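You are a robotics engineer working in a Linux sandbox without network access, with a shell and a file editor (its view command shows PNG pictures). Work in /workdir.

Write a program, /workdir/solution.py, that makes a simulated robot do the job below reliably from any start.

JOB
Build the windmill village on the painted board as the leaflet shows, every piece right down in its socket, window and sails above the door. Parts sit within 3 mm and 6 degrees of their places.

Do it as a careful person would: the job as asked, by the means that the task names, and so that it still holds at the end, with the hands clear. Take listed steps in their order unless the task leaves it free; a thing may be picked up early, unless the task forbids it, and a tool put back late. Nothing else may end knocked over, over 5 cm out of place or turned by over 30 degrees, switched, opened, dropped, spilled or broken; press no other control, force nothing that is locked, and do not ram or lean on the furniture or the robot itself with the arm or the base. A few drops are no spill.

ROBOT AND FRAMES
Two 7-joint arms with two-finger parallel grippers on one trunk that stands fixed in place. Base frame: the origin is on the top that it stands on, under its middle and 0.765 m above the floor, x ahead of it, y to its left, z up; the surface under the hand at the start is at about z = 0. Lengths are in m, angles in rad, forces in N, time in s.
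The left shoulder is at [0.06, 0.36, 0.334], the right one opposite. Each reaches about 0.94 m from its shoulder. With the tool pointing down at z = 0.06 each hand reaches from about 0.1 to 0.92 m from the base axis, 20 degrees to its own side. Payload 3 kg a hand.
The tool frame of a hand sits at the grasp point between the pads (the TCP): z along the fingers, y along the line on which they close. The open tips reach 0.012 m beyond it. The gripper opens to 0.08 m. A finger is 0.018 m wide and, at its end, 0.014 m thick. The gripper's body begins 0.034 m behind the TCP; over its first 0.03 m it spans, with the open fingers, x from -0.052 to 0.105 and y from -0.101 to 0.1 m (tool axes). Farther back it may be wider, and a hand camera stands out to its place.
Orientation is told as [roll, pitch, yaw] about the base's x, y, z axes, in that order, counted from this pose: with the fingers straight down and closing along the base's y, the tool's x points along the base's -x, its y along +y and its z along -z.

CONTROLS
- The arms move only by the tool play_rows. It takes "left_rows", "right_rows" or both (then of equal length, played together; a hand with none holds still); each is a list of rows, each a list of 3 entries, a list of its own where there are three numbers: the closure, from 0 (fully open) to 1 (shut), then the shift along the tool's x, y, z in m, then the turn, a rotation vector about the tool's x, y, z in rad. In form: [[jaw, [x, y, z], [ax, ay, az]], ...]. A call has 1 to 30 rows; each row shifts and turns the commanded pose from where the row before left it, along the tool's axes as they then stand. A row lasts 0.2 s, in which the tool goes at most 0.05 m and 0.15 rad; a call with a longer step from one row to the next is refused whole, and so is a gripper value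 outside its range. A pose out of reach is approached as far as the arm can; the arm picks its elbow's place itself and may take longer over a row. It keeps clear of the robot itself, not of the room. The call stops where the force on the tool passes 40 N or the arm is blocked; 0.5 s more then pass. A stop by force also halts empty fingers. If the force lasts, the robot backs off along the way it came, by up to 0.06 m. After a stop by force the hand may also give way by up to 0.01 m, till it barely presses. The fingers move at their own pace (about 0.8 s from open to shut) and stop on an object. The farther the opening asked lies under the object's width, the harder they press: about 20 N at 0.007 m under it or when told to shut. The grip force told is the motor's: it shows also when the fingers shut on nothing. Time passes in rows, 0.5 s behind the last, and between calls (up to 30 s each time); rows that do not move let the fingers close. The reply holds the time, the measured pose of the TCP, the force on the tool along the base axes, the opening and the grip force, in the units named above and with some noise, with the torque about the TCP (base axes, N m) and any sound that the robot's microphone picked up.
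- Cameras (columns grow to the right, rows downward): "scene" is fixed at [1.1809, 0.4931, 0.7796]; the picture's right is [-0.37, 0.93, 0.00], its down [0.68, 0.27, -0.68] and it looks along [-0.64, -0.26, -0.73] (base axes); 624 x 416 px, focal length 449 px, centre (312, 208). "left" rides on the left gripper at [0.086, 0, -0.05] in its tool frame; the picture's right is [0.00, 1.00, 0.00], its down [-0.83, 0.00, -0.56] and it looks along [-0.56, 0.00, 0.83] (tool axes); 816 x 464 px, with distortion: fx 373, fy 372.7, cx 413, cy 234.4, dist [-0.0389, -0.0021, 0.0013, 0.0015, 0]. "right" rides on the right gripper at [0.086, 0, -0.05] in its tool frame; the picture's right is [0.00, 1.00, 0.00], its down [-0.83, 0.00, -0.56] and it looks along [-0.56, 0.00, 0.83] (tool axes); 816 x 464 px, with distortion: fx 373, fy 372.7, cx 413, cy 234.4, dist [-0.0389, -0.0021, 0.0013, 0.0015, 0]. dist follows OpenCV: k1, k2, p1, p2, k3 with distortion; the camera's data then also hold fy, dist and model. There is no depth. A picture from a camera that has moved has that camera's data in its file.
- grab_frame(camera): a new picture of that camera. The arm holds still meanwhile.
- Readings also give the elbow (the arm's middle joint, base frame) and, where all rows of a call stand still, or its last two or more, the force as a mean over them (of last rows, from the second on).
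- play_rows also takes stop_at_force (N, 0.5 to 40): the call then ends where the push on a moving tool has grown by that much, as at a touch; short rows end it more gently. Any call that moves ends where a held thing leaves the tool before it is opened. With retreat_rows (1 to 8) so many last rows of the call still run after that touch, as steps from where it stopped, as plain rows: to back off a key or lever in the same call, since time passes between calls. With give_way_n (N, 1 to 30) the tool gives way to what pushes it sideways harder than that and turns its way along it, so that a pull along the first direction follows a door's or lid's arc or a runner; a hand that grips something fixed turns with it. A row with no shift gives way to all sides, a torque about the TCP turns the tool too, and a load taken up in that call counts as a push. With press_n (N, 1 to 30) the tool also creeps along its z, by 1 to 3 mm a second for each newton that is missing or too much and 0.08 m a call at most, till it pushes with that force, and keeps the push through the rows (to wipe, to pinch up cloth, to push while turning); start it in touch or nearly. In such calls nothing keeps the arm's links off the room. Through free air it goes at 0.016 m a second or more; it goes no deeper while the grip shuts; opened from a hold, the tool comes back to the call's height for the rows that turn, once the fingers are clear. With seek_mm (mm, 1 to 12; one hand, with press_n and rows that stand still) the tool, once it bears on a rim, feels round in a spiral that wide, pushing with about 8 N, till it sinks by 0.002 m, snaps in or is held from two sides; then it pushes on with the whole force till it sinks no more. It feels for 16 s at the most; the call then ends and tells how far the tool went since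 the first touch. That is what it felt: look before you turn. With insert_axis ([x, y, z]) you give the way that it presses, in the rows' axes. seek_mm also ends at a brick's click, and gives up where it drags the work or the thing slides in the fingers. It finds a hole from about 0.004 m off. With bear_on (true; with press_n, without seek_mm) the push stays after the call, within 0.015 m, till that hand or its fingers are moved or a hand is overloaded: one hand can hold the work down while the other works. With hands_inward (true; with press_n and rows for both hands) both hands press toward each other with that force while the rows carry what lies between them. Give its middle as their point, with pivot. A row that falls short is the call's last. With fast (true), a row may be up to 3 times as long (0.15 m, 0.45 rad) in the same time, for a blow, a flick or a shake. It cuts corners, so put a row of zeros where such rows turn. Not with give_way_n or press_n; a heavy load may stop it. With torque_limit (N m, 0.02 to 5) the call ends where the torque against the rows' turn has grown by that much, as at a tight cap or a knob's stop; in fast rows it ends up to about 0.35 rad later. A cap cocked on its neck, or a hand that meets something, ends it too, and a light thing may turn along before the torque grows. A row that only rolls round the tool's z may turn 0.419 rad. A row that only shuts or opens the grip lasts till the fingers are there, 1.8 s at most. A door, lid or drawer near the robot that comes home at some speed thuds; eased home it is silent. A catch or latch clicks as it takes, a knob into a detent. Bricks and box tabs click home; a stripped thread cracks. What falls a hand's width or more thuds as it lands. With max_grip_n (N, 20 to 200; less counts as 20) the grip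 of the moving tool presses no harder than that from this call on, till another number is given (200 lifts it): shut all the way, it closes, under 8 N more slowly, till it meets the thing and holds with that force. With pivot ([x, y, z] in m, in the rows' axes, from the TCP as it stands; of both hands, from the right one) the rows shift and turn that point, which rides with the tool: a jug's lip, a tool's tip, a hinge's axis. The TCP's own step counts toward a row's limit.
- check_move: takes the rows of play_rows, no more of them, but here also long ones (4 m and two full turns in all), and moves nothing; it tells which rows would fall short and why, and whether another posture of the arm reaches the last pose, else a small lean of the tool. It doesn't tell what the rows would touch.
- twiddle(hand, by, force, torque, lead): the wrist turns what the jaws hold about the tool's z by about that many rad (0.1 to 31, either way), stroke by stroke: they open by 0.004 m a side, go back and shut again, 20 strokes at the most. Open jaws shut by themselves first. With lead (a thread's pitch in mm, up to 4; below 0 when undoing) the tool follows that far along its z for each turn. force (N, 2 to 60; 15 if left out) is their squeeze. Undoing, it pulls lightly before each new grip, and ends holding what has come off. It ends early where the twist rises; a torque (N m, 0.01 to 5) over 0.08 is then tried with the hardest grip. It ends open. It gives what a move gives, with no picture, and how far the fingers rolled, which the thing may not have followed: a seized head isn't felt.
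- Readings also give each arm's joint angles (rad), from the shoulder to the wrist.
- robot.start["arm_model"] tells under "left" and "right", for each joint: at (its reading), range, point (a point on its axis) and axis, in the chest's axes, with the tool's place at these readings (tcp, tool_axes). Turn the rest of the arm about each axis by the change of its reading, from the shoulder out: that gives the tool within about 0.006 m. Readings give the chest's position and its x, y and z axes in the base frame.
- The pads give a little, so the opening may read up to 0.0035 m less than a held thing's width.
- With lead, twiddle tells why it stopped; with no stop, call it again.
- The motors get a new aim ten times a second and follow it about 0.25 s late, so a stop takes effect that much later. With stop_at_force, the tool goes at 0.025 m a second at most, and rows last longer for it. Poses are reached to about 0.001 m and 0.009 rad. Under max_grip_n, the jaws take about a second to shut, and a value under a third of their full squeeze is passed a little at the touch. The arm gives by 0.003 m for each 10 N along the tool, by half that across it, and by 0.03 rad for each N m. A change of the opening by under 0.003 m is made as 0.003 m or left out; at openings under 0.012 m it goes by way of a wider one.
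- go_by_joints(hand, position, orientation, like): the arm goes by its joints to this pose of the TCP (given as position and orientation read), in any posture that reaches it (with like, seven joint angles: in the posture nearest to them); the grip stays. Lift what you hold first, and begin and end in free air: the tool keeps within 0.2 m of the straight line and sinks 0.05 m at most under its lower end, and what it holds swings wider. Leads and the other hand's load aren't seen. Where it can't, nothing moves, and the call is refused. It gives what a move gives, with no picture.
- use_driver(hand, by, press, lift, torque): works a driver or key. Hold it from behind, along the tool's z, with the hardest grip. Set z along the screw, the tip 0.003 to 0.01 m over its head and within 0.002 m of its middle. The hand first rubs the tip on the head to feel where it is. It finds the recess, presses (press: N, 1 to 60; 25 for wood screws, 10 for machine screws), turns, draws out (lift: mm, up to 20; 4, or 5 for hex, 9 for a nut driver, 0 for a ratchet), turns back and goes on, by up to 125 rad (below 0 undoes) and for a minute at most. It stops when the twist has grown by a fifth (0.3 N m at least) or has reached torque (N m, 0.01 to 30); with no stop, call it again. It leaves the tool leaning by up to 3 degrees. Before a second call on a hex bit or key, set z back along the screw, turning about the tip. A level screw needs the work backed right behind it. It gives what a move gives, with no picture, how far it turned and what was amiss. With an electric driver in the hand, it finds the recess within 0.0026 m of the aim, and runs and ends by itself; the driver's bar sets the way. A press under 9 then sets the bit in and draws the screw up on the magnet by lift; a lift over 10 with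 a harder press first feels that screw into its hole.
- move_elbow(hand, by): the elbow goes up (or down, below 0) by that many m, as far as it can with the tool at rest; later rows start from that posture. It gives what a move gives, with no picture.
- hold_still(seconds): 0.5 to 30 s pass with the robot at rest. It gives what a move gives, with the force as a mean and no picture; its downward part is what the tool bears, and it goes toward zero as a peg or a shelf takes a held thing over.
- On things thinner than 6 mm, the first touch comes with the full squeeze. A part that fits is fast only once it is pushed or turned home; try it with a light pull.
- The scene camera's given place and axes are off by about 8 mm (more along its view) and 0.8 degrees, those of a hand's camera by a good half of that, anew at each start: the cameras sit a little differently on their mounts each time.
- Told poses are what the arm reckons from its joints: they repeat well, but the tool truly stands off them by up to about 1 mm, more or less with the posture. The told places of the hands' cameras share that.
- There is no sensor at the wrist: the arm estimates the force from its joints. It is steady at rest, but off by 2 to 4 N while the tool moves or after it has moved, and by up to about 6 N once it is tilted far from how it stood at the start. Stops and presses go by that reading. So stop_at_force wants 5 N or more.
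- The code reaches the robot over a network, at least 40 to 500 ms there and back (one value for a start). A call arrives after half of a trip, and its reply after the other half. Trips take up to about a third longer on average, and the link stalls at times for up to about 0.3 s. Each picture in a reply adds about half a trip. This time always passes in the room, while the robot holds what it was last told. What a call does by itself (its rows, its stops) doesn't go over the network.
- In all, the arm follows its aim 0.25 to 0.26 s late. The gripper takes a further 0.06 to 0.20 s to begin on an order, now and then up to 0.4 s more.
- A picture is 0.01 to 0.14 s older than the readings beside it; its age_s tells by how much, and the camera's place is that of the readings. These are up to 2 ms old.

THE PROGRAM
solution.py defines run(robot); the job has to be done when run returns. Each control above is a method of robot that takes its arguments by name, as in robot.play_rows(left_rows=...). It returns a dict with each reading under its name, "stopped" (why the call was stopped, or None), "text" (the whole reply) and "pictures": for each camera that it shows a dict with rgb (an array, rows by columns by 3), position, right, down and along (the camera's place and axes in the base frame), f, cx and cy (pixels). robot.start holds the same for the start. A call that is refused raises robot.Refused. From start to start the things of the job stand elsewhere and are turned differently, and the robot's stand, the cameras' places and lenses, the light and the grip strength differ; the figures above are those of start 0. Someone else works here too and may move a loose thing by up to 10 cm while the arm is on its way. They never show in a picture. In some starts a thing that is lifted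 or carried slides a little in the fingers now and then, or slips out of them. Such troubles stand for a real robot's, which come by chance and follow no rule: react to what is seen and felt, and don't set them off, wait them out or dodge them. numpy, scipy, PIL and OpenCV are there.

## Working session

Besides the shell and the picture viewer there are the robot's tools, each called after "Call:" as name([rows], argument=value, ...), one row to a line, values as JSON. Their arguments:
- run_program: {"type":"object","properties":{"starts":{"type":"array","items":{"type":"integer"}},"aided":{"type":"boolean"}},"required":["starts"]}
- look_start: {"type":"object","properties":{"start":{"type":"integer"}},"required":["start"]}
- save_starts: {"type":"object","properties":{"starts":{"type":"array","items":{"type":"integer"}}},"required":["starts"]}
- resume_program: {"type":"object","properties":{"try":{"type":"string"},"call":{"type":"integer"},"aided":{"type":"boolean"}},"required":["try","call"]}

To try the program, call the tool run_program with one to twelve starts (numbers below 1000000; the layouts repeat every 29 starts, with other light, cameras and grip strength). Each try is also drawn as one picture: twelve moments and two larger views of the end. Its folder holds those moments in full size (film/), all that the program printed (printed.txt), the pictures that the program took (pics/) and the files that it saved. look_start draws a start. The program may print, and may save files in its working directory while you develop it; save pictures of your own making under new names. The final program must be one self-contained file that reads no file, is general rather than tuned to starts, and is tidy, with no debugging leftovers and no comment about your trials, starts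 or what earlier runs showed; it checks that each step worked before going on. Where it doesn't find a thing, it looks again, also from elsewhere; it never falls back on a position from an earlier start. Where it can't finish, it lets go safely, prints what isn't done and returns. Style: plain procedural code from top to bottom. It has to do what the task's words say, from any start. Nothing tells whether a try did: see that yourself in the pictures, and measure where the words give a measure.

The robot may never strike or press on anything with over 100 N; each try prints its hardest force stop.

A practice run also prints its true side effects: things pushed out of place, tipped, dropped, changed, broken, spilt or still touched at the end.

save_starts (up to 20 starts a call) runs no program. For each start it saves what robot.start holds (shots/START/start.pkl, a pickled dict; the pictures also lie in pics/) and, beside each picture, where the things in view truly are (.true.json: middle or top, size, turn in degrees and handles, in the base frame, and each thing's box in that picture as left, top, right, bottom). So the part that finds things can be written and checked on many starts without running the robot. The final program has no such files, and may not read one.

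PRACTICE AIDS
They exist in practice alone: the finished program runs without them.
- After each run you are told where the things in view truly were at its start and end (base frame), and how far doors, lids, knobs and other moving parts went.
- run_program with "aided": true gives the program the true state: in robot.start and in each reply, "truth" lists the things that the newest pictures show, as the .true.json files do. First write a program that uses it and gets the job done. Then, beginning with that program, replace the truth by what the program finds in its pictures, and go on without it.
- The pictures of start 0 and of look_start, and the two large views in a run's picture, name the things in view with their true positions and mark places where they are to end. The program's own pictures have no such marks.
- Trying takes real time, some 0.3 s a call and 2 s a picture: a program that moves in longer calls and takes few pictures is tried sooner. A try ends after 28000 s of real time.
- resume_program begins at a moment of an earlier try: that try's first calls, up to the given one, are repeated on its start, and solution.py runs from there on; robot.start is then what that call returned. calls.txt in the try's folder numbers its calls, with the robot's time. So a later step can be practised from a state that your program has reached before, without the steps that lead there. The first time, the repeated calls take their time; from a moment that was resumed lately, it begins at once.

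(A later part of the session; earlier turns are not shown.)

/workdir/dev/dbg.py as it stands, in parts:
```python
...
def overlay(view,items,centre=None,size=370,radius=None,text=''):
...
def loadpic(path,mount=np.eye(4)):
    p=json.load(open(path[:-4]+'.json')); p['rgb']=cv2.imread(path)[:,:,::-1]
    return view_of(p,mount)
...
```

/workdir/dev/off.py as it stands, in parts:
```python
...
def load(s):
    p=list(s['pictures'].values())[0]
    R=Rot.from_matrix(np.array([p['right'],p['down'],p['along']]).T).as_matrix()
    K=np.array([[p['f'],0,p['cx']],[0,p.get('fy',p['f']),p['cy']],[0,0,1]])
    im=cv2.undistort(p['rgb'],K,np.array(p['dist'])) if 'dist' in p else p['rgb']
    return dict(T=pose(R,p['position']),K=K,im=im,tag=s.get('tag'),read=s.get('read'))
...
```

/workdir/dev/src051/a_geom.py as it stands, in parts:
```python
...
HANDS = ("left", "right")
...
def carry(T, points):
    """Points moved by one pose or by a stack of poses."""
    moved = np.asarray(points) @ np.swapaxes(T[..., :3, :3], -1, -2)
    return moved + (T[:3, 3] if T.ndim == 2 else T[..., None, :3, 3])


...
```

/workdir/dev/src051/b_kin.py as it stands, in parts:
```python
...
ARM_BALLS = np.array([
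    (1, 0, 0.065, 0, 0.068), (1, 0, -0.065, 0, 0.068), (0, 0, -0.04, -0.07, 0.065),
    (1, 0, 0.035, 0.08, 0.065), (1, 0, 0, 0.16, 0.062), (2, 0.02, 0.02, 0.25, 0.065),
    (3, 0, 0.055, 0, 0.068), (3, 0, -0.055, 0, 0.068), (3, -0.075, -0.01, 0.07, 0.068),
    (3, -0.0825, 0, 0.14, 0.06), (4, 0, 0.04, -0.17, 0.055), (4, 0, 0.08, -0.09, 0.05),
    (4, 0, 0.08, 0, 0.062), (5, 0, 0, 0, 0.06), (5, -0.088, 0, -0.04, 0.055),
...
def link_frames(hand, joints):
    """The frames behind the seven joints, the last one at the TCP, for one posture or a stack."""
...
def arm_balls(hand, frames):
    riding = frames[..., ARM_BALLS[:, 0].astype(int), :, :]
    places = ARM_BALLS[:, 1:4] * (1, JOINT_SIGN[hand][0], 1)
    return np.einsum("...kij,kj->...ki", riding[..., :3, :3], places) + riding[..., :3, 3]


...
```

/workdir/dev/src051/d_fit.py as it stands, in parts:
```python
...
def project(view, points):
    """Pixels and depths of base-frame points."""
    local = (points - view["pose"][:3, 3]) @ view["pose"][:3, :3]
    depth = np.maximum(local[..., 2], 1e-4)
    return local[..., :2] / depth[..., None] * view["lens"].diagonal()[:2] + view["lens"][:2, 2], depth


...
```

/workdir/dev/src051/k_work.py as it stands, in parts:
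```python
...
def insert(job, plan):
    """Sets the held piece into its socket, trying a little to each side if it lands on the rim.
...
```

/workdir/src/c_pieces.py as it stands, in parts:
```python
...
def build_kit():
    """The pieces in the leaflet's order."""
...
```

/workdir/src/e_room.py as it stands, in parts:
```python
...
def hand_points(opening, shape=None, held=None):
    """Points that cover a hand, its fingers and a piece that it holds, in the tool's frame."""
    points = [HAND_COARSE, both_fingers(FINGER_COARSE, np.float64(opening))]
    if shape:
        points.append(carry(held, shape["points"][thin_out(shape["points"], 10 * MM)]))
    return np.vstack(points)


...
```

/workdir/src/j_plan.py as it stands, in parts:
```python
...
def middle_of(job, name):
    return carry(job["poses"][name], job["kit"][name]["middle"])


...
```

Call:
run_program(starts=[5817,5822,5801,5836,5849,5819,99418,5808])

```text
start 5817: the program ran to its end; ended at 1556 s after 1227 calls; force stops 0; side effects: none; picture: runs/055_start5817/film.png
truly, at the start (base frame, m): painted village board middle [0.554, 0.18, 0.01], turned -180.0 degrees; mill tower foot middle [0.752, 0.395, 0.038], turned 153.0 degrees; mill tower top middle [0.854, 0.43, 0.033], turned 158.0 degrees; well roof middle [0.656, 0.405, 0.036], turned 91.0 degrees; mill roof middle [0.755, 0.269, 0.034], turned -120.0 degrees; sail cross middle [0.35, 0.332, 0.03], turned -178.0 degrees; tall cypress middle [0.366, 0.213, 0.07], turned -175.0 degrees; stone well middle [0.841, 0.324, 0.024], turned 137.0 degrees; stone bridge middle [0.22, 0.346, 0.023], turned -164.0 degrees; little olive tree middle [0.245, 0.208, 0.041], turned 106.0 degrees; clay donkey middle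 [0.418, 0.402, 0.019], turned 46.0 degrees; short cypress middle [0.844, 0.264, 0.02], turned 40.0 degrees; windmill leaflet middle [0.515, -0.065, 0.133], turned 177.0 degrees; village piece tray middle [0.314, 0.328, 0.014], turned 174.0 degrees; flower bunch middle [0.926, -0.019, 0.254], turned 90.0 degrees
truly, at the end (base frame, m): painted village board middle [0.554, 0.18, 0.01], turned -180.0 degrees; mill tower foot middle [0.598, 0.146, 0.04], turned -179.0 degrees; mill tower top middle [0.599, 0.141, 0.087], turned -179.0 degrees; well roof middle [0.636, 0.229, 0.046], turned -180.0 degrees; mill roof middle [0.599, 0.143, 0.13], turned -178.0 degrees; sail cross middle [0.598, 0.174, 0.133], turned 111.0 degrees; tall cypress middle [0.532, 0.112, 0.073], turned 108.0 degrees; stone well middle [0.636, 0.229, 0.026], turned 101.0 degrees; stone bridge middle [0.496, 0.225, 0.026], turned -179.0 degrees; little olive tree middle [0.459, 0.13, 0.044], turned 20.0 degrees; clay donkey middle [0.561, 0.231, 0.039], turned -180.0 degrees; short cypress middle [0.657, 0.115, 0.053], turned -43.0 degrees
The village is built.

start 5822: the program ran to its end; ended at 1718 s after 1238 calls; force stops 0; side effects: none; picture: runs/055_start5822/film.png
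truly, at the start (base frame, m): painted village board middle [0.549, 0.183, 0.01], turned -180.0 degrees; mill tower foot middle [0.634, 0.37, 0.03], turned -85.0 degrees; mill tower top middle [0.769, 0.309, 0.033], turned 124.0 degrees; well roof middle [0.789, 0.427, 0.021], turned 156.0 degrees; mill roof middle [0.519, 0.414, 0.026], turned -108.0 degrees; sail cross middle [0.28, 0.42, 0.03], turned -28.0 degrees; tall cypress middle [0.35, 0.208, 0.071], turned 179.0 degrees; stone well middle [0.859, 0.274, 0.024], turned 168.0 degrees; stone bridge middle [0.177, 0.299, 0.02], turned -180.0 degrees; little olive tree middle [0.276, 0.15, 0.034], turned 149.0 degrees; clay donkey middle [0.168, 0.415, 0.021], turned -85.0 degrees; short cypress middle [0.832, 0.367, 0.02], turned 88.0 degrees; windmill leaflet middle [0.526, -0.04, 0.133], turned 177.0 degrees; village piece tray middle [0.282, 0.319, 0.014], turned 179.0 degrees; flower bunch middle [0.926, -0.019, 0.254], turned 90.0 degrees
truly, at the end (base frame, m): painted village board middle [0.549, 0.183, 0.01], turned 180.0 degrees; mill tower foot middle [0.595, 0.148, 0.04], turned 180.0 degrees; mill tower top middle [0.595, 0.142, 0.087], turned -180.0 degrees; well roof middle [0.632, 0.229, 0.046], turned 0.0 degrees; mill roof middle [0.595, 0.145, 0.13], turned -180.0 degrees; sail cross middle [0.594, 0.176, 0.133], turned -91.0 degrees; tall cypress middle [0.527, 0.115, 0.073], turned 58.0 degrees; stone well middle [0.631, 0.231, 0.026], turned 92.0 degrees; stone bridge middle [0.492, 0.227, 0.026], turned -180.0 degrees; little olive tree middle [0.454, 0.133, 0.044], turned 154.0 degrees; clay donkey middle [0.556, 0.233, 0.039], turned -180.0 degrees; short cypress middle [0.652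, 0.117, 0.053], turned -56.0 degrees
The village is built.

start 5801: the program ran to its end; ended at 1976 s after 1400 calls; force stops 0; side effects: none; picture: runs/055_start5801/film.png
truly, at the start (base frame, m): painted village board middle [0.549, 0.183, 0.01], turned 180.0 degrees; mill tower foot middle [0.756, 0.404, 0.038], turned -146.0 degrees; mill tower top middle [0.864, 0.401, 0.033], turned 129.0 degrees; well roof middle [0.871, 0.2, 0.027], turned 145.0 degrees; mill roof middle [0.754, 0.305, 0.034], turned -121.0 degrees; sail cross middle [0.343, 0.304, 0.03], turned -89.0 degrees; tall cypress middle [0.35, 0.208, 0.071], turned 179.0 degrees; stone well middle [0.846, 0.281, 0.024], turned -60.0 degrees; stone bridge middle [0.244, 0.473, 0.02], turned -125.0 degrees; little olive tree middle [0.198, 0.182, 0.042], turned 178.0 degrees; clay donkey middle [0.186, 0.365, 0.037], turned -92.0 degrees; short cypress middle [0.67, 0.364, 0.013], turned 60.0 degrees; windmill leaflet middle [0.527, -0.073, 0.133], turned 172.0 degrees; village piece tray middle [0.282, 0.319, 0.014], turned 179.0 degrees; flower bunch middle [0.926, -0.019, 0.254], turned 90.0 degrees
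truly, at the end (base frame, m): painted village board middle [0.549, 0.182, 0.01], turned -180.0 degrees; mill tower foot middle [0.595, 0.147, 0.04], turned -180.0 degrees; mill tower top middle [0.596, 0.142, 0.087], turned -180.0 degrees; well roof middle [0.632, 0.231, 0.046], turned 0.0 degrees; mill roof middle [0.596, 0.145, 0.13], turned -180.0 degrees; sail cross middle [0.596, 0.177, 0.133], turned -81.0 degrees; tall cypress middle [0.528, 0.114, 0.073], turned 103.0 degrees; stone well middle [0.632, 0.231, 0.026], turned -89.0 degrees; stone bridge middle [0.491, 0.227, 0.026], turned 1.0 degrees; little olive tree middle [0.455, 0.132, 0.044], turned -104.0 degrees; clay donkey middle [0.557, 0.232, 0.039], turned -179.0 degrees; short cypress middle [0.653, 0.117, 0.053], turned -23.0 degrees
The village is built.

start 5836: the program ran to its end; ended at 1679 s after 1244 calls; force stops 0; side effects: none; picture: runs/055_start5836/film.png
truly, at the start (base frame, m): painted village board middle [0.592, -0.151, 0.01], turned 92.0 degrees; mill tower foot middle [0.706, -0.347, 0.038], turned 2.0 degrees; mill tower top middle [0.811, -0.417, 0.033], turned 106.0 degrees; well roof middle [0.668, -0.416, 0.039], turned 90.0 degrees; mill roof middle [0.862, -0.218, 0.026], turned -156.0 degrees; sail cross middle [0.718, 0.257, 0.022], turned 90.0 degrees; tall cypress middle [0.61, 0.05, 0.071], turned 90.0 degrees; stone well middle [0.707, -0.431, 0.024], turned -137.0 degrees; stone bridge middle [0.866, 0.166, 0.02], turned 151.0 degrees; little olive tree middle [0.533, 0.118, 0.034], turned 52.0 degrees; clay donkey middle [0.657, 0.143, 0.037], turned 140.0 degrees; short cypress middle [0.773, -0.265, 0.012], turned 67.0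 degrees; flower bunch middle [0.381, -0.526, 0.254], turned 0.0 degrees; windmill leaflet middle [0.351, -0.137, 0.133], turned 87.0 degrees; flower jug middle [0.399, -0.546, 0.101], turned -50.0 degrees; village piece tray middle [0.72, 0.12, 0.014], turned 90.0 degrees
truly, at the end (base frame, m): painted village board middle [0.592, -0.151, 0.01], turned 92.0 degrees; mill tower foot middle [0.558, -0.197, 0.04], turned 92.0 degrees; mill tower top middle [0.552, -0.196, 0.087], turned 92.0 degrees; well roof middle [0.641, -0.233, 0.046], turned 92.0 degrees; mill roof middle [0.555, -0.196, 0.13], turned 93.0 degrees; sail cross middle [0.588, -0.194, 0.133], turned -5.0 degrees; tall cypress middle [0.524, -0.131, 0.073], turned -168.0 degrees; stone well middle [0.642, -0.232, 0.026], turned -135.0 degrees; stone bridge middle [0.635, -0.091, 0.026], turned -89.0 degrees; little olive tree middle [0.539, -0.058, 0.044], turned -47.0 degrees; clay donkey middle [0.642, -0.157, 0.039], turned 93.0 degrees; short cypress middle [0.529, -0.255, 0.053], turned -147.0 degrees; flower bunch middle [0.381, -0.526, 0.254], turned 0.0 degrees; windmill leaflet middle [0.351, -0.137, 0.133], turned 87.0 degrees
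The village is built.

start 5849: the program ran to its end; ended at 2093 s after 1291 calls; force stops 0; side effects: none; picture: runs/055_start5849/film.png
truly, at the start (base frame, m): painted village board middle [0.583, -0.149, 0.01], turned 90.0 degrees; mill tower foot middle [0.813, -0.46, 0.038], turned 127.0 degrees; mill tower top middle [0.819, -0.23, 0.025], turned -60.0 degrees; well roof middle [0.625, -0.379, 0.046], turned 90.0 degrees; mill roof middle [0.712, -0.37, 0.034], turned 150.0 degrees; sail cross middle [0.69, 0.167, 0.03], turned -96.0 degrees; tall cypress middle [0.608, 0.05, 0.071], turned 89.0 degrees; stone well middle [0.715, -0.473, 0.024], turned 90.0 degrees; stone bridge middle [0.83, 0.161, 0.024], turned 104.0 degrees; little olive tree middle [0.527, 0.097, 0.034], turned 109.0 degrees; clay donkey middle [0.796, 0.053, 0.037], turned 173.0 degrees; short cypress middle [0.661, -0.446, 0.02], turned -167.0 degrees; flower bunch middle [0.381, -0.526, 0.254], turned 0.0 degrees; flower jug middle [0.399, -0.546, 0.101], turned -50.0 degrees; village piece tray middle [0.715, -0.438, 0.012], turned 90.0 degrees; village piece tray middle [0.719, 0.118, 0.014], turned 89.0 degrees
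truly, at the end (base frame, m): painted village board middle [0.583, -0.149, 0.01], turned 90.0 degrees; mill tower foot middle [0.547, -0.194, 0.04], turned 90.0 degrees; mill tower top middle [0.542, -0.194, 0.087], turned 90.0 degrees; well roof middle [0.631, -0.232, 0.046], turned 90.0 degrees; mill roof middle [0.545, -0.194, 0.13], turned 90.0 degrees; sail cross middle [0.577, -0.194, 0.133], turned 91.0 degrees; tall cypress middle [0.515, -0.127, 0.073], turned -40.0 degrees; stone well middle [0.63, -0.232, 0.026], turned 101.0 degrees; stone bridge middle [0.628, -0.091, 0.026], turned -90.0 degrees; little olive tree middle [0.533, -0.054, 0.044], turned 142.0 degrees; clay donkey middle [0.633, -0.157, 0.039], turned 90.0 degrees; short cypress middle [0.517, -0.252, 0.053], turned 175.0 degrees; flower bunch middle [0.381, -0.526, 0.254], turned 0.0 degrees; windmill leaflet middle [0.338, -0.142, 0.133], turned 84.0 degrees
The village is built.

start 5819: the program ran to its end; ended at 1668 s after 1273 calls; force stops 0; side effects: none; picture: runs/055_start5819/film.png
truly, at the start (base frame, m): painted village board middle [0.549, 0.183, 0.01], turned -180.0 degrees; mill tower foot middle [0.75, 0.389, 0.038], turned 37.0 degrees; mill tower top middle [0.87, 0.401, 0.033], turned 129.0 degrees; well roof middle [0.809, 0.228, 0.026], turned 163.0 degrees; mill roof middle [0.619, 0.444, 0.026], turned 9.0 degrees; sail cross middle [0.317, 0.326, 0.03], turned 179.0 degrees; tall cypress middle [0.35, 0.208, 0.071], turned 179.0 degrees; stone well middle [0.844, 0.329, 0.024], turned -16.0 degrees; stone bridge middle [0.174, 0.409, 0.02], turned 18.0 degrees; little olive tree middle [0.265, 0.16, 0.034], turned -90.0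 degrees; clay donkey middle [0.209, 0.326, 0.037], turned 84.0 degrees; short cypress middle [0.639, 0.33, 0.012], turned 39.0 degrees; flower bunch middle [0.926, -0.019, 0.254], turned 90.0 degrees; windmill leaflet middle [0.527, -0.035, 0.133], turned 179.0 degrees; flower jug middle [0.946, -0.001, 0.101], turned 40.0 degrees; village piece tray middle [0.282, 0.319, 0.014], turned 179.0 degrees
truly, at the end (base frame, m): painted village board middle [0.549, 0.183, 0.01], turned -180.0 degrees; mill tower foot middle [0.594, 0.148, 0.04], turned -180.0 degrees; mill tower top middle [0.594, 0.142, 0.087], turned -179.0 degrees; well roof middle [0.632, 0.231, 0.046], turned 0.0 degrees; mill roof middle [0.594, 0.145, 0.13], turned -179.0 degrees; sail cross middle [0.594, 0.176, 0.133], turned 102.0 degrees; tall cypress middle [0.527, 0.115, 0.073], turned 69.0 degrees; stone well middle [0.632, 0.231, 0.026], turned -68.0 degrees; stone bridge middle [0.491, 0.228, 0.026], turned 0.0 degrees; little olive tree middle [0.454, 0.133, 0.044], turned -89.0 degrees; clay donkey middle [0.556, 0.233, 0.039], turned -179.0 degrees; short cypress middle [0.652, 0.117, 0.053], turned -55.0 degrees
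The village is built.

start 99418: the program ran to its end; ended at 1645 s after 1045 calls; force stops 0; side effects: none; picture: runs/055_start99418/film.png
truly, at the start (base frame, m): painted village board middle [0.554, 0.202, 0.01], turned -179.0 degrees; mill tower foot middle [0.765, 0.411, 0.038], turned -146.0 degrees; mill tower top middle [0.873, 0.408, 0.033], turned 129.0 degrees; well roof middle [0.616, 0.373, 0.036], turned -167.0 degrees; mill roof middle [0.843, 0.298, 0.034], turned -179.0 degrees; sail cross middle [0.283, 0.324, 0.03], turned -177.0 degrees; tall cypress middle [0.333, 0.212, 0.071], turned 176.0 degrees; stone well middle [0.652, 0.433, 0.016], turned -32.0 degrees; stone bridge middle [0.181, 0.392, 0.024], turned 79.0 degrees; little olive tree middle [0.301, 0.117, 0.034], turned 122.0 degrees; clay donkey middle [0.361, 0.441, 0.037], turned 123.0 degrees; short cypress middle [0.86, 0.223, 0.051], turned 179.0 degrees; village piece tray middle [0.272, 0.327, 0.014], turned 176.0 degrees; windmill leaflet middle [0.54, -0.073, 0.133], turned 180.0 degrees; flower bunch middle [0.926, -0.019, 0.254], turned 90.0 degrees
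truly, at the end (base frame, m): painted village board middle [0.554, 0.202, 0.01], turned -179.0 degrees; mill tower foot middle [0.6, 0.167, 0.04], turned -179.0 degrees; mill tower top middle [0.601, 0.162, 0.087], turned -179.0 degrees; well roof middle [0.636, 0.251, 0.046], turned -179.0 degrees; mill roof middle [0.6, 0.165, 0.13], turned -177.0 degrees; sail cross middle [0.599, 0.196, 0.133], turned 92.0 degrees; tall cypress middle [0.534, 0.134, 0.073], turned 72.0 degrees; stone well middle [0.637, 0.252, 0.026], turned 11.0 degrees; stone bridge middle [0.495, 0.246, 0.026], turned -178.0 degrees; little olive tree middle [0.46, 0.15, 0.044], turned -145.0 degrees; clay donkey middle [0.561, 0.252, 0.039], turned -179.0 degrees; short cypress middle [0.658, 0.138, 0.053], turned 45.0 degrees
The village is built.

start 5808: the program ran to its end; ended at 2090 s after 1430 calls; force stops 0; side effects: none; picture: runs/055_start5808/film.png
truly, at the start (base frame, m): painted village board middle [0.556, 0.203, 0.01], turned 180.0 degrees; mill tower foot middle [0.66, 0.438, 0.03], turned 118.0 degrees; mill tower top middle [0.864, 0.401, 0.033], turned 129.0 degrees; well roof middle [0.654, 0.342, 0.036], turned -157.0 degrees; mill roof middle [0.764, 0.368, 0.034], turned -155.0 degrees; sail cross middle [0.307, 0.327, 0.03], turned 179.0 degrees; tall cypress middle [0.341, 0.209, 0.071], turned 179.0 degrees; stone well middle [0.849, 0.323, 0.024], turned -61.0 degrees; stone bridge middle [0.194, 0.269, 0.024], turned -97.0 degrees; little olive tree middle [0.229, 0.113, 0.034], turned -154.0 degrees; clay donkey middle [0.183, 0.341, 0.037], turned -69.0 degrees; short cypress middle [0.87, 0.259, 0.02], turned 37.0 degrees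; windmill leaflet middle [0.525, -0.056, 0.133], turned -179.0 degrees; flower bunch middle [0.926, -0.019, 0.254], turned 90.0 degrees; flower jug middle [0.946, -0.001, 0.101], turned 40.0 degrees; village piece tray middle [0.822, 0.307, 0.012], turned 179.0 degrees
truly, at the end (base frame, m): painted village board middle [0.556, 0.203, 0.01], turned 180.0 degrees; mill tower foot middle [0.602, 0.169, 0.04], turned 180.0 degrees; mill tower top middle [0.602, 0.163, 0.087], turned 180.0 degrees; well roof middle [0.639, 0.251, 0.046], turned 180.0 degrees; mill roof middle [0.602, 0.166, 0.13], turned 180.0 degrees; sail cross middle [0.601, 0.197, 0.133], turned 95.0 degrees; tall cypress middle [0.534, 0.136, 0.073], turned 61.0 degrees; stone well middle [0.639, 0.251, 0.026], turned 172.0 degrees; stone bridge middle [0.497, 0.248, 0.026], turned 0.0 degrees; little olive tree middle [0.461, 0.153, 0.044], turned -148.0 degrees; clay donkey middle [0.563, 0.253, 0.039], turned -180.0 degrees; short cypress middle [0.659, 0.137, 0.053], turned -27.0 degrees
The village is built.
```

```bash
cd /workdir; grep -E "STOP|FAILED|NO PLAN|ASTRAY|SOUND|hook error|SHORT|GAVE|missing \['" runs/055*/log.txt | sed 's/runs.055_start//; s/log.txt//' | cut -c1-200 | head -60; grep -c REFUSED runs/055*/log.txt runs/049*/log.txt; python3 dev/ex.py 055 | head -1
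```

```text
5801/: 902 c559    SOUND hold_still thud, thud
5808/:1421 c898    ASTRAY [0.59, -0.04, 0.22, 2.8, -0.02, 1.02, 1.81] [0.27, -0.01, 0.8, 2.98, -0.53, 0.95, -0.14] [0.72, -0.01, 0.36, 2.98, -0.54, 0.96, -0.14]
5808/:1565 c999    STOP go_by_joints stopped (left hand): the held thing left the tool; the commanded pose is now the measured one [512.6 403.9  70.7]
5808/:1565 c999   TRAVEL FAILED
5808/:1565 c999   LAY FAILED
5817/:1140 c776   INSERT FAILED
5817/:1672 c1154    ASTRAY [0.14, -0.03, 0.39, 2.65, -0.19, 0.38, -2.44] [-0.87, -0.02, 0.82, 2.24, -1.51, 0.97, -0.96] [-0.17, -0.01, 0.12, 2.24, -1.51, 0.98, -0.96]
5822/:1106 c713    ASTRAY [0.21, 0.1, 0.09, 2.19, 0.04, 0.81, -0.77] [-0.06, 0.03, 0.42, 2.32, -0.07, 0.71, 0.41] [0.28, 0.02, 0.08, 2.31, -0.06, 0.71, 0.4]
99418/: 919 c529    ASTRAY [0.55, 0.14, 0.08, 2.56, 0.34, 0.87, 1.81] [0.2, -0.03, 0.6, 2.83, -0.03, 0.46, -0.26] [0.56, -0.02, 0.23, 2.82, -0.05, 0.47, -0.24]
99418/:1006 c591    ASTRAY [0.38, 0.09, 0.38, 2.68, -0.44, 1.23, 0.81] [0.51, 0.02, -0.08, 2.79, -0.19, 1.02, -1.12] [0.16, 0.02, 0.27, 2.79, -0.2, 1.02, -1.11]
99418/:1554 c938    ASTRAY [0.34, 0.01, -0.28, 2.1, -0.35, 1.14, -0.24] [1.14, -0.0, -0.48, 2.55, -1.03, 0.75, 0.92] [0.62, -0.0, 0.04, 2.55, -1.03, 0.75, 0.92]
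runs/055_start5801/log.txt:0
runs/055_start5808/log.txt:0
runs/055_start5817/log.txt:1
runs/055_start5819/log.txt:0
runs/055_start5822/log.txt:1
runs/055_start5836/log.txt:0
runs/055_start5849/log.txt:0
runs/055_start99418/log.txt:0
runs/049_start130024/log.txt:1
runs/049_start212919/log.txt:0
runs/049_start409744/log.txt:1
runs/049_start496185/log.txt:3
runs/049_start512554/log.txt:0
runs/049_start657326/log.txt:0
runs/049_start684244/log.txt:0
runs/049_start788297/log.txt:0
89 carries; mean legs,len,straight,maxz,bulge,risky,overfloor,time [1.865e+00 2.800e-01 2.470e-01 1.270e-01 1.000e-03 4.000e-03 0.000e+00
```

View /workdir/v/a.png

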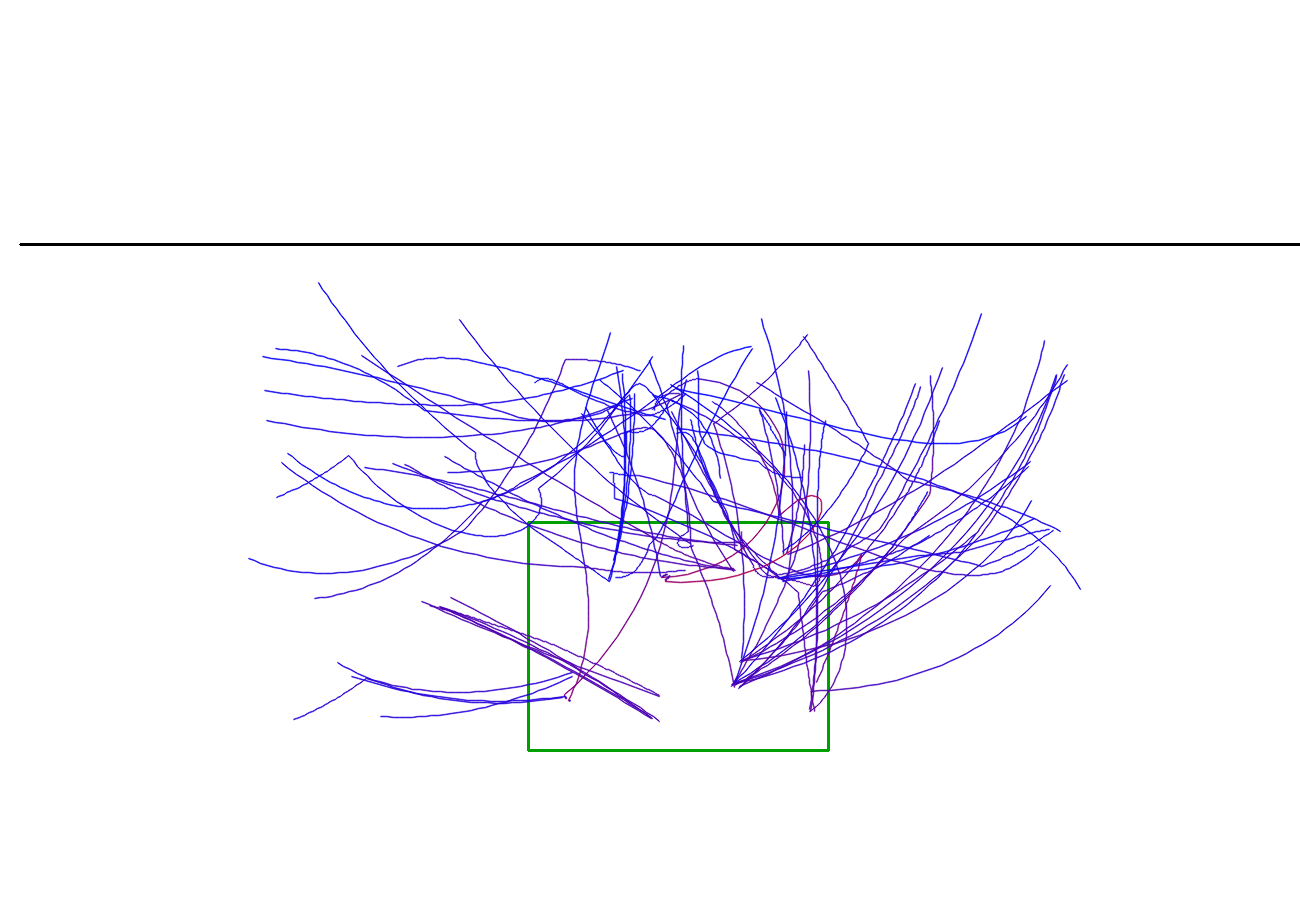

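```bash
cd /workdir; dev/L 055_start5801 470 680 | cut -c1-170; echo; dev/L 055_start5808 975 1400 | cut -c1-170; echo; dev/L 055_start5817 735 830 | cut -c1-170
```

```text
 c476 release at 0.5 0.3 0.8 0.2 -0.2 -29.8
 c485 look l tall cypress True 0.83 2 mid [527.1 114.9 72.6] tilt 0 err 0.1 -0.2 0.3
 c485 == short cypress
 c492 look l short cypress True 0.86 2 mid [670.4 364.2 13.5] tilt 86
 c492 plan l short cypress w 26 at [ 7.1 -1.9 44.2] tilts 26 60
 c538 touch [-0.1 -0.3 0.6]
 c546 release at -0.2 0.3 3.0 -0.0 -0.1 -135.3
 c556 look l short cypress True 0.83 2 mid [652.2 117.2 53.6] tilt 0 err 0.0 0.5 0.5
 c556 == olive tree
 c559 SOUND hold_still thud, thud
 c567 look l olive tree False 0.36 3 mid [193.8 182.4 41.8] tilt 5
 c612 recognise 3 scans; missing []
 c619 look l olive tree True 0.76 2 mid [323. 386.1 24.3] tilt 66
 c619 plan l rest [533.7 356.5] t68 w 8 at [ 7.6 -2. 12.3] tilts 4 0
 c654 look l olive tree True 0.78 2 mid [548.1 382.9 16.6] tilt 68
 c654 plan l olive tree w 49 at [ 0. 0. 51.] tilts 30 38
 c674 held True 0.75 0.81 d -0.2 0.0 -0.2 0.6 5.5 1.1 w 47.4

 c981 look l donkey True 0.78 2 mid [183.1 341.6 37. ] tilt 0
 c981 plan l rest [504.5 406. ] t0 w 49 at [ 5. 5.2 41. ] tilts 60 60
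 c983 approach True refused 0 no-clear 11
 c999 STOP go_by_joints stopped (left hand): the held thing left the tool; the commanded pose is now the measured one [512.6 403.9
 c999 TRAVEL FAILED
 c999 LAY FAILED
 c1046 recognise 3 scans; missing []
 c1052 look l donkey True 0.75 2 mid [549.7 414.4 10.8] tilt 87
 c1052 plan l donkey w 49 at [ 5. -5.8 41.6] tilts 12 75
 c1080 release at 0.0 -0.3 1.3 -0.4 -0.2 -0.0
 c1091 look l donkey True 0.76 2 mid [562.5 253.5 39.3] tilt 1 err 0.9 -0.2 0.7
 c1091 == tower foot
 c1098 look l tower foot True 0.76 2 mid [600.7 168.5 39.9] tilt 1 err 0.4 -0.1 0.7
 c1098 == tower top
 c1106 look l tower top True 0.79 2 mid [600.9 163.8 87.5] tilt 1 err 0.5 0.6 0.6
 c1106 == mill roof
 c1113 look l mill roof True 0.84 2 mid [601. 166.2 130.3] tilt 1 err 1.0 -0.3 0.6
 c1113 == tall cypress
 c1120 look l tall cypress True 0.81 2 mid [532.6 135.5 72.3] tilt 0 err 0.1 -0.3 0.6
 c1120 == short cypress
 c1129 look l short cypress True 0.88 2 mid [658.3 137.1 52.9] tilt 0 err 0.0 0.3 0.2
 c1129 == olive tree
 c1137 look l olive tree True 0.78 2 mid [460.2 153.2 43.8] tilt 1 err 0.1 0.0 0.4
 c1137 == sail cross
 c1145 look l sail cross True 0.58 2 mid [600.9 196.9 132.4] tilt 82 err 0.7 1.0 12.0
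 c1152 look l sail cross True 0.57 2 mid [600.9 196.8 132.5] tilt 82 err 0.7 1.0 12.0
 c1152 plan l sail cross w 16 at [-0. 4.3 48.4] tilts 54 51
 c1190 roof 2.0 score 0.78
 c1193 roof 1.4 score 0.78
 c1196 roof 1.2 score 0.78
 c1199 roof 1.2 score 0.78
 c1202 release at 0.2 0.2 -0.3 -0.1 -0.0 0.3
 c1210 look l sail cross True 0.77 2 mid [601.1 195.8 132. ] tilt 83 err 0.3 -0.2 2.5
 c1210 == stone well
 c1221 look l stone well True 0.68 3 mid [638.8 250.8 25.7] tilt 1 err 0.2 -0.5 0.6
 c1221 == well roof
 c1229 look l well roof True 0.47 2 mid [639. 251.7 45.7] tilt 1 err 0.7 0.6 9.6
 c1237 look l well roof True 0.51 2 mid [638.7 251.9 46.5] tilt 1 err 0.9 0.6 9.8
 c1237 plan l well roof STANDUP w 58 at [ 0. 0. 62.] tilts 25 15
 c1249 release at -0.6 -0.3 0.5 -0.4 0.1 -179.6
 c1259 look l well roof True 0.76 2 mid [639.3 256.3 46.1] tilt 10 err 1.0 0.7 9.8
 c1259 plan l well roof STANDUP w 58 at [ 0. 0. 62.] tilts 25 15
 c1276 release at -0.6 0.1 0.1 -0.2 0.6 -179.9
 c1286 look l well roof True 0.82 2 mid [639.2 251. 46.2] tilt 0 err 0.4 0.3 0.2
 c1286 == stone bridge
 c1295 look l stone bridge True 0.76 2 mid [497. 248.3 26.4] tilt 0 err 0.7 0.7 0.3
 c1295 == donkey
 c1303 look l donkey True 0.79 2 mid [562.9 253.4 39.2] tilt 1 err 0.8 -0.3 0.7
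 c1303 == tower foot
 c1311 look l tower foot True 0.79 2 mid [600.9 168.6 40.1] tilt 1 err 0.2 0.1 1.0
 c1311 == tower top
 c1321 look l tower top True 0.77 2 mid [601.3 163.5 87.8] tilt 1 err 1.1 0.7 1.2
 c1321 == mill roof
 c1328 look l mill roof True 0.86 2 mid [601.5 165.7 130.3] tilt 1 err 1.2 -0.5 0.6
 c1328 == tall cypress
 c1335 look l tall cypress True 0.81 2 mid [533. 135.6 72.1] tilt 0 err 0.1 -0.3 0.6
 c1335 == short cypress
 c1343 look l short cypress True 0.85 2 mid [658.9 136.9 52.9] tilt 0 err 0.0 0.4 0.5
 c1343 == olive tree
 c1352 look l olive tree True 0.75 2 mid [460.7 153.3 43.7] tilt 1 err 0.1 0.1 0.4
 c1352 == sail cross
 c1359 look l sail cross True 0.74 2 mid [601.2 195.6 131.9] tilt 83 err 0.4 -0.1 2.6
 c1359 == stone well
 c1366 look l stone well True 0.81 2 mid [638.9 250.9 25.7] tilt 1 err 0.2 -0.5 0.7
 c1366 == well roof
 c1372 look l well roof True 0.75 2 mid [639.2 250.9 46.4] tilt 0 err 0.6 0.5 0.3
 c1372 == stone bridge
 c1380 look l stone bridge True 0.76 2 mid [497. 248.4 26.4] tilt 0 err 0.7 0.8 0.3
 c1380 == donkey
 c1388 look l donkey True 0.78 2 mid [563. 253.4 39.2] tilt 1 err 0.8 -0.4 0.6
 c1391 end

 c742 touch [-0.9 -0.5 -0.1]
 c744 release at -0.9 -0.7 -0.1 -0.1 0.0 15.0
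 c753 look l stone well True 0.89 2 mid [636.7 228.8 26.4] tilt 0 err 0.3 -0.3 0.1
 c753 == well roof
 c759 look l well roof True 0.80 2 mid [656.4 405.1 37. ] tilt 0
 c759 plan l well roof w 58 at [ 0. 0. 62.] tilts 22 22
 c776 held False 0.46 0.45 d 2.5 0.2 2.5 -0.3 -2.2 -0.1 w 57.0
 c776 INSERT FAILED
 c780 held True 0.57 0.81 d 3.6 0.0 12.7 -0.0 1.8 0.2 w 57.0
 c794 look l well roof False 0.27 3 mid [536.5 370.6 35.6] tilt 10
```

```bash
cd /workdir; cat dev/seen.py; cat > dev/gap.py <<'E'
"""gap.py RUN c0 c1 name : least distance of hand/arm from a piece in each swing"""
import sys; sys.path.insert(0,'/workdir/dev')
from dbg import *
kit=build_kit(); d='/workdir/runs/'+sys.argv[1]; c0,c1=map(int,sys.argv[2:4])
jobs=sorted(int(os.path.basename(f)[3:-4]) for f in glob.glob(d+'/job*.pkl'))
for s in np.loadtxt(d+'/swings.txt'):
    if c0<=s[0]<=c1:
        job=pickle.load(open(d+'/job%d.pkl'%max(j for j in jobs if j<=s[0]),'rb')); h=HANDS[int(s[1])]
        fr=link_frames(h,np.linspace(s[2:9],s[16:23],60)); out=[]
        for name in sys.argv[4:]:
            tree=cKDTree(carry(job['poses'][name],kit[name]['points']))
            g=tree.query(carry(fr[:,6],hand_points(.06)))[0].min(1); a=(tree.query(arm_balls(h,fr))[0]-ARM_BALLS[:,4]).min(1)
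            if min(g.min(),a.min())<.05: out.append('%s hand %.0f@%.2f arm %.0f@%.2f'%(name,g.min()*1000,g.argmin()/59,a.min()*1000,a.argmin()/59))
        if out: print(int(s[0]),h,fr[0,6,:3,3].round(3)*1000,fr[-1,6,:3,3].round(3)*1000,s[-1],out)
E
python3 dev/gap.py 055_start5801 550 570 "olive tree"; awk '$1>=555&&$1<=559' runs/055_start5801/swings.txt; dev/L 055_start5808 680 985 | cut -c1-150; python3 dev/gap.py 055_start5808 740 1145 "sail cross" "well roof"
```

```text
"""seen.py RUN lo hi x y z [n] : thumbnails of pictures that have the point in view"""
import sys; sys.path.insert(0,'/workdir/dev')
from dbg import *
run,lo,hi=sys.argv[1],int(sys.argv[2]),int(sys.argv[3]);p=np.array(list(map(float,sys.argv[4:7])));n=int(sys.argv[7]) if len(sys.argv)>7 else 12
fs=[]
for f in glob.glob(f'/workdir/runs/{run}/pics/*.json'):
    k=int(f.split('/')[-1].split('_')[0])
    if lo<=k<=hi:
        j=json.load(open(f));d=p-j['position'];z=d@j['along']
        if z>0 and abs(d@j['right']/z)<1.05 and abs(d@j['down']/z)<.6: fs.append((k,f))
fs.sort();print([k for k,_ in fs]);fs=[fs[i] for i in np.unique(np.linspace(0,len(fs)-1,n).astype(int))]
w=3 if len(fs)>4 else 2; W=1200//w;H=W*464//816
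ims=[cv2.putText(cv2.resize(cv2.imread(f[:-5]+'.png'),(W,H),interpolation=cv2.INTER_AREA),f.split('/')[-1][:-5],(3,15),0,.5,(0,255,0),2) for k,f in fs]
while len(ims)%w: ims.append(ims[0]*0)
cv2.imwrite('/workdir/v/a.png',np.vstack([np.hstack(ims[i:i+w]) for i in range(0,len(ims),w)]))
556 0 0.284 0.604 0.127 1.702 -0.101 0.953 -3.21 0.523 0.177 0.013 2.007 0.055 1.249 -2.523 0.478 0.175 0.061 2.011 0.049 1.244 -2.517 3.2
557 0 0.478 0.175 0.061 2.011 0.049 1.244 -2.517 0.577 0.169 -0.026 2.513 0.215 1.323 -0.869 0.557 0.166 -0.003 2.515 0.209 1.321 -0.864 3.2
 c721 recognise 3 scans; missing []
 c727 look l stone well True 0.86 2 mid [875. 397.5 23.7] tilt 0
 c727 plan l stone well w 34 at [-2.3 0. 33.5] tilts 22 22
 c751 touch [ 0.1 0.4 -0.3]
 c753 release at -0.3 0.6 -0.3 -0.2 0.0 45.2
 c763 look l stone well True 0.85 2 mid [639. 250.4 25.6] tilt 0 err 0.6 -0.5 0.1
 c763 == well roof
 c771 look l well roof True 0.82 2 mid [653.6 342.1 35.9] tilt 0
 c771 plan l well roof w 58 at [ 0. 0. 62.] tilts 30 30
 c793 touch [-0.4 -0.6 -0.5]
 c801 release at 0.0 0.3 1.4 0.0 -0.3 -179.9
 c811 look l well roof True 0.82 2 mid [638.8 246.3 45.8] tilt 10 err 1.1 0.6 9.4
 c811 plan l well roof STANDUP w 58 at [ 0. 0. 62.] tilts 35 45
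 c828 release at -0.3 0.4 0.2 0.2 0.0 -179.8
 c838 look l well roof True 0.78 2 mid [639.1 256.2 45.9] tilt 9 err 0.9 0.6 9.6
 c838 plan l well roof STANDUP w 58 at [ 0. 0. 62.] tilts 24 15
 c851 release at -0.4 0.1 0.8 -0.2 0.4 -179.8
 c861 look l well roof True 0.83 2 mid [639.2 246.3 45.9] tilt 10 err 1.1 0.6 9.4
 c861 plan l well roof STANDUP w 58 at [ 0. 0. 62.] tilts 35 45
 c879 release at 0.1 0.8 0.2 0.2 0.4 -179.9
 c889 look l well roof True 0.82 2 mid [638.9 251.3 45.9] tilt 0 err 0.3 0.1 0.4
 c889 == stone bridge
 c897 look l stone bridge True 0.82 2 mid [193.2 268.5 24.7] tilt 2
 c897 plan l rest [496.3 403.5] t0 w 24 at [-21.1 -0. 22.1] tilts 46 45
 c898 ASTRAY [0.59, -0.04, 0.22, 2.8, -0.02, 1.02, 1.81] [0.27, -0.01, 0.8, 2.98, -0.53, 0.95, -0.14] [0.72, -0.01, 0.36, 2.98, -0
 c927 look l stone bridge True 0.77 2 mid [496.2 404.1 16.7] tilt 0
 c927 plan l stone bridge w 60 at [ 0. -2.2 27.2] tilts 15 15
 c964 release at 0.3 0.2 1.5 -0.0 0.4 0.3
 c974 look l stone bridge True 0.78 2 mid [497.1 248. 26.3] tilt 0 err 0.7 0.7 0.1
 c974 == donkey
 c981 look l donkey True 0.78 2 mid [183.1 341.6 37. ] tilt 0
 c981 plan l rest [504.5 406. ] t0 w 49 at [ 5. 5.2 41. ] tilts 60 60
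 c983 approach True refused 0 no-clear 11
740 left [873. 396.  77.] [640. 251. 154.] 4.0 ['sail cross hand 13@1.00 arm 78@0.00']
756 left [640. 252. 189.] [634. 278. 123.] 2.1 ['sail cross hand 13@0.00 arm 77@1.00']
759 left [634. 278. 123.] [696. 395. 268.] 3.8 ['sail cross hand 28@0.00 arm 77@0.00']
760 left [696. 395. 268.] [702. 291.  93.] 3.0 ['well roof hand 40@1.00 arm 106@1.00']
763 left [703. 291.  93.] [713. 410. 156.] 3.1 ['well roof hand 40@0.00 arm 106@0.00']
764 left [713. 410. 156.] [658. 418.  63.] 1.5 ['well roof hand 39@1.00 arm 148@1.00']
767 left [658. 419.  64.] [686. 508. 146.] 3.0 ['well roof hand 38@0.08 arm 149@0.00']
768 left [686. 508. 146.] [703. 322.  98.] 1.3 ['well roof hand 36@0.90 arm 139@0.90']
772 left [703. 321.  98.] [728. 296. 297.] 4.1 ['sail cross hand 38@0.10 arm 86@0.00', 'well roof hand 36@0.00 arm 140@0.00']
773 left [728. 296. 297.] [653. 342. 112.] 3.0 ['well roof hand 25@1.00 arm 134@1.00']
785 left [654. 343.  97.] [639. 252. 123.] 1.5 ['sail cross hand 22@1.00 arm 95@1.00', 'well roof hand 10@0.00 arm 118@0.34']
804 left [639. 251. 128.] [634. 284. 121.] 1.1 ['sail cross hand 19@0.00 arm 97@0.00']
808 left [667. 349. 180.] [598. 291. 103.] 2.1 ['sail cross hand 42@1.00 arm 126@1.00', 'well roof hand 20@0.66 arm 120@0.97']
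812 left [597. 291. 103.] [692. 301. 331.] 2.2 ['sail cross hand 42@0.00 arm 126@0.00', 'well roof hand 45@0.17 arm 121@0.00']
813 left [692. 301. 331.] [639. 242. 172.] 2.2 ['sail cross hand 25@1.00 arm 118@1.00']
831 left [640. 252. 127.] [634. 283. 119.] 1.6 ['sail cross hand 17@0.00 arm 101@1.00', 'well roof hand 28@0.00 arm 112@0.00']
834 left [634. 284. 120.] [687. 322. 169.] 3.0 ['sail cross hand 39@0.31 arm 102@0.00']
835 left [687. 322. 169.] [598. 291. 103.] 1.7 ['sail cross hand 42@1.00 arm 126@1.00', 'well roof hand 18@0.58 arm 119@0.90']
839 left [599. 291. 103.] [533. 410.  71.] 2.8 ['sail cross hand 42@0.00 arm 126@0.00', 'well roof hand 44@0.34 arm 119@0.00']
840 left [533. 410.  71.] [638. 260. 121.] 1.6 ['sail cross hand 30@1.00 arm 92@1.00', 'well roof hand 8@0.59 arm 122@0.68']
854 left [639. 251. 149.] [634. 284. 121.] 1.2 ['sail cross hand 21@0.00 arm 92@0.00']
857 left [634. 283. 121.] [634. 285. 170.] 1.9 ['sail cross hand 50@0.00 arm 101@0.00']
858 left [634. 285. 170.] [598. 292. 103.] 2.9 ['sail cross hand 16@0.51 arm 124@0.56', 'well roof hand 32@0.68 arm 120@0.93']
862 left [598. 292. 103.] [678. 219. 308.] 2.3 ['sail cross hand 40@0.39 arm 124@0.19', 'well roof hand 46@0.36 arm 120@0.00']
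863 left [678. 219. 308.] [639. 241. 172.] 2.1 ['sail cross hand 21@0.92 arm 118@1.00']
881 left [638. 251. 109.] [638. 251. 158.] 1.5 ['sail cross hand 17@0.44 arm 110@0.00', 'well roof hand 10@0.00 arm 94@0.00']
882 left [638. 251. 158.] [634. 283. 120.] 1.4 ['sail cross hand 23@0.05 arm 101@1.00']
886 left [681. 352. 228.] [598. 291. 102.] 2.2 ['sail cross hand 42@1.00 arm 126@1.00', 'well roof hand 28@0.71 arm 120@1.00']
889 left [598. 291. 102.] [619. 141. 497.] 3.3 ['sail cross hand 27@0.22 arm 119@0.19', 'well roof hand 27@0.05 arm 138@0.00']
890 left [619. 141. 497.] [443. 122. 199.] 2.0 ['sail cross hand 32@0.81 arm 78@1.00']
891 left [443. 122. 199.] [240. 235.  65.] 1.8 ['sail cross hand 49@0.00 arm 59@0.58']
912 left [370. 272. 108.] [454. 414. 132.] 1.8 ['sail cross hand 39@0.51 arm 37@0.20']
913 left [454. 414. 132.] [517. 404.  52.] 2.1 ['well roof hand 47@1.00 arm 113@1.00']
921 left [518. 404.  76.] [530. 387.  77.] 2.5 ['well roof hand 34@0.81 arm 113@0.97']
924 left [530. 386.  77.] [513. 427.  81.] 4.4 ['well roof hand 35@0.03 arm 113@0.00']
943 left [497. 408.  64.] [497. 251.  67.] 2.1 ['sail cross hand 25@1.00 arm 57@1.00', 'well roof hand 26@1.00 arm 126@1.00']
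966 left [497. 252.  74.] [513. 270.  92.] 2.9 ['sail cross hand 23@0.00 arm 60@0.12', 'well roof hand 27@0.19 arm 122@0.68']
969 left [513. 270.  92.] [487. 228. 140.] 2.1 ['sail cross hand 20@1.00 arm 76@0.88']
970 left [487. 228. 140.] [526. 322. 190.] 2.5 ['sail cross hand 17@0.53 arm 76@0.00']
971 left [526. 322. 190.] [502. 261.  96.] 2.1 ['sail cross hand 26@0.81 arm 63@1.00']
974 left [502. 261.  95.] [375. 315.  71.] 3.7 ['sail cross hand 19@0.44 arm 62@0.00', 'well roof hand 47@0.10 arm 147@0.00']
1046 left [484. 350. 204.] [583. 393.  76.] 8.9 ['well roof hand 42@1.00 arm 114@1.00']
1049 left [583. 393.  76.] [564. 440.  80.] 4.3 ['well roof hand 40@0.15 arm 114@0.00']
1066 left [553. 425.  52.] [557. 271. 112.] 3.6 ['sail cross hand 21@1.00 arm 117@0.46']
1067 left [557. 271. 112.] [561. 258. 111.] 2.5 ['sail cross hand 17@0.71 arm 120@0.05', 'well roof hand 19@1.00 arm 112@0.85']
1083 left [561. 259. 117.] [568. 325. 113.] 2.4 ['sail cross hand 26@0.00 arm 139@0.00', 'well roof hand 24@0.10 arm 117@0.00']
1084 left [568. 325. 113.] [568. 324.  62.] 1.1 ['well roof hand 43@0.90 arm 157@1.00']
1087 left [568. 324.  63.] [613. 405. 164.] 2.5 ['well roof hand 44@0.00 arm 158@0.00']
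1091 left [489. 279. 132.] [597. 301. 182.] 4.0 ['sail cross hand 16@0.44 arm 124@0.47']
1094 left [597. 300. 183.] [548. 252. 180.] 3.5 ['sail cross hand 29@1.00 arm 94@1.00']
1095 left [548. 252. 180.] [469. 164. 181.] 3.7 ['sail cross hand 24@0.17 arm 93@0.12']
1098 left [469. 164. 182.] [577. 124. 267.] 3.8 ['sail cross hand 22@0.42 arm 136@0.29']
1099 left [577. 124. 267.] [646. 140. 191.] 3.4 ['sail cross hand 34@1.00 arm 134@1.00']
1102 left [646. 139. 191.] [610. 111. 174.] 4.1 ['sail cross hand 34@0.00 arm 134@0.00']
1103 left [610. 111. 174.] [573. 106. 183.] 3.4 ['sail cross hand 44@0.53 arm 134@1.00']
1106 left [573. 106. 183.] [593. 122. 183.] 4.1 ['sail cross hand 33@0.81 arm 128@1.00']
1107 left [593. 122. 183.] [610. 143. 197.] 3.1 ['sail cross hand 28@1.00 arm 128@0.10']
1110 left [610. 143. 197.] [593. 129. 191.] 3.3 ['sail cross hand 19@0.27 arm 132@0.36']
1113 left [593. 129. 191.] [507. 103. 162.] 3.0 ['sail cross hand 38@0.34 arm 132@0.46']
1116 left [507. 103. 162.] [495. 117. 157.] 4.2 ['sail cross hand 43@0.25 arm 133@1.00']
1117 left [495. 117. 157.] [483. 131. 157.] 3.7 ['sail cross hand 28@0.66 arm 126@1.00']
1124 left [664.  95. 168.] [654. 131. 209.] 4.0 ['sail cross hand 25@1.00 arm 120@0.42']
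1125 left [654. 131. 209.] [642. 172. 294.] 3.2 ['sail cross hand 25@0.02 arm 133@0.00']
1126 left [642. 172. 294.] [738. 170. 140.] 3.5 ['sail cross hand 25@0.46 arm 114@0.90']
1129 left [738. 170. 140.] [623. 286. 505.] 4.6 ['sail cross hand 50@0.00 arm 116@0.00']
1130 left [623. 286. 505.] [424. 143. 101.] 1.9 ['sail cross hand 28@0.73 arm 137@0.71']
1138 left [509.  72. 254.] [552. 164. 230.] 1.5 ['sail cross hand 33@1.00 arm 142@1.00']
1141 left [552. 164. 230.] [579. 199. 231.] 3.0 ['sail cross hand 23@1.00 arm 128@0.86']
1142 left [579. 199. 231.] [615. 231. 241.] 2.6 ['sail cross hand 20@0.22 arm 128@0.00']
1145 left [615. 231. 241.] [615. 231. 241.] 2.8 ['sail cross hand 46@0.00 arm 152@0.00']
```

```bash
cd /workdir; cat > dev/crop.py <<'E'
"""crop.py RUN lo hi JOB name [n]: crops of a piece with its outline from that job file"""
import sys; sys.path.insert(0,'/workdir/dev')
from dbg import *
kit=build_kit(); d='/workdir/runs/'+sys.argv[1]; lo,hi=map(int,sys.argv[2:4]); job=pickle.load(open(d+'/job%s.pkl'%sys.argv[4],'rb')); names=sys.argv[5].split(',')
ims=[]
for k,f in sorted((int(os.path.basename(f).split('_')[0]),f) for f in glob.glob(d+'/pics/*t.png')):
    if lo<=k<=hi:
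        v=loadpic(f,job['mount'][f.split('_')[-1][:-4]]); c,z=project(v,middle_of(dict(job,kit=kit),names[0]))
        if z>0 and -30<c[0]<846 and -30<c[1]<494: ims.append(overlay(v,[(kit[n],job['poses'][n]) for n in names],size=260,text=str(k)))
n=int(sys.argv[6]) if len(sys.argv)>6 else 15; print(len(ims))
ims=[ims[i] for i in np.unique(np.linspace(0,len(ims)-1,n).astype(int))]; ims+=[ims[0]*0]*(-len(ims)%5)
cv2.imwrite('/workdir/v/a.png',np.vstack([np.hstack(ims[i:i+5]) for i in range(0,len(ims),5)]))
E
python3 dev/crop.py 055_start5808 940 1200 974 "sail cross,well roof" 20; cp v/a.png v/b.png; python3 dev/seen.py 055_start5801 540 625 0.25 0.25 0.03 6
```

```text
17
[552, 560, 563, 568, 617, 621, 624]
```

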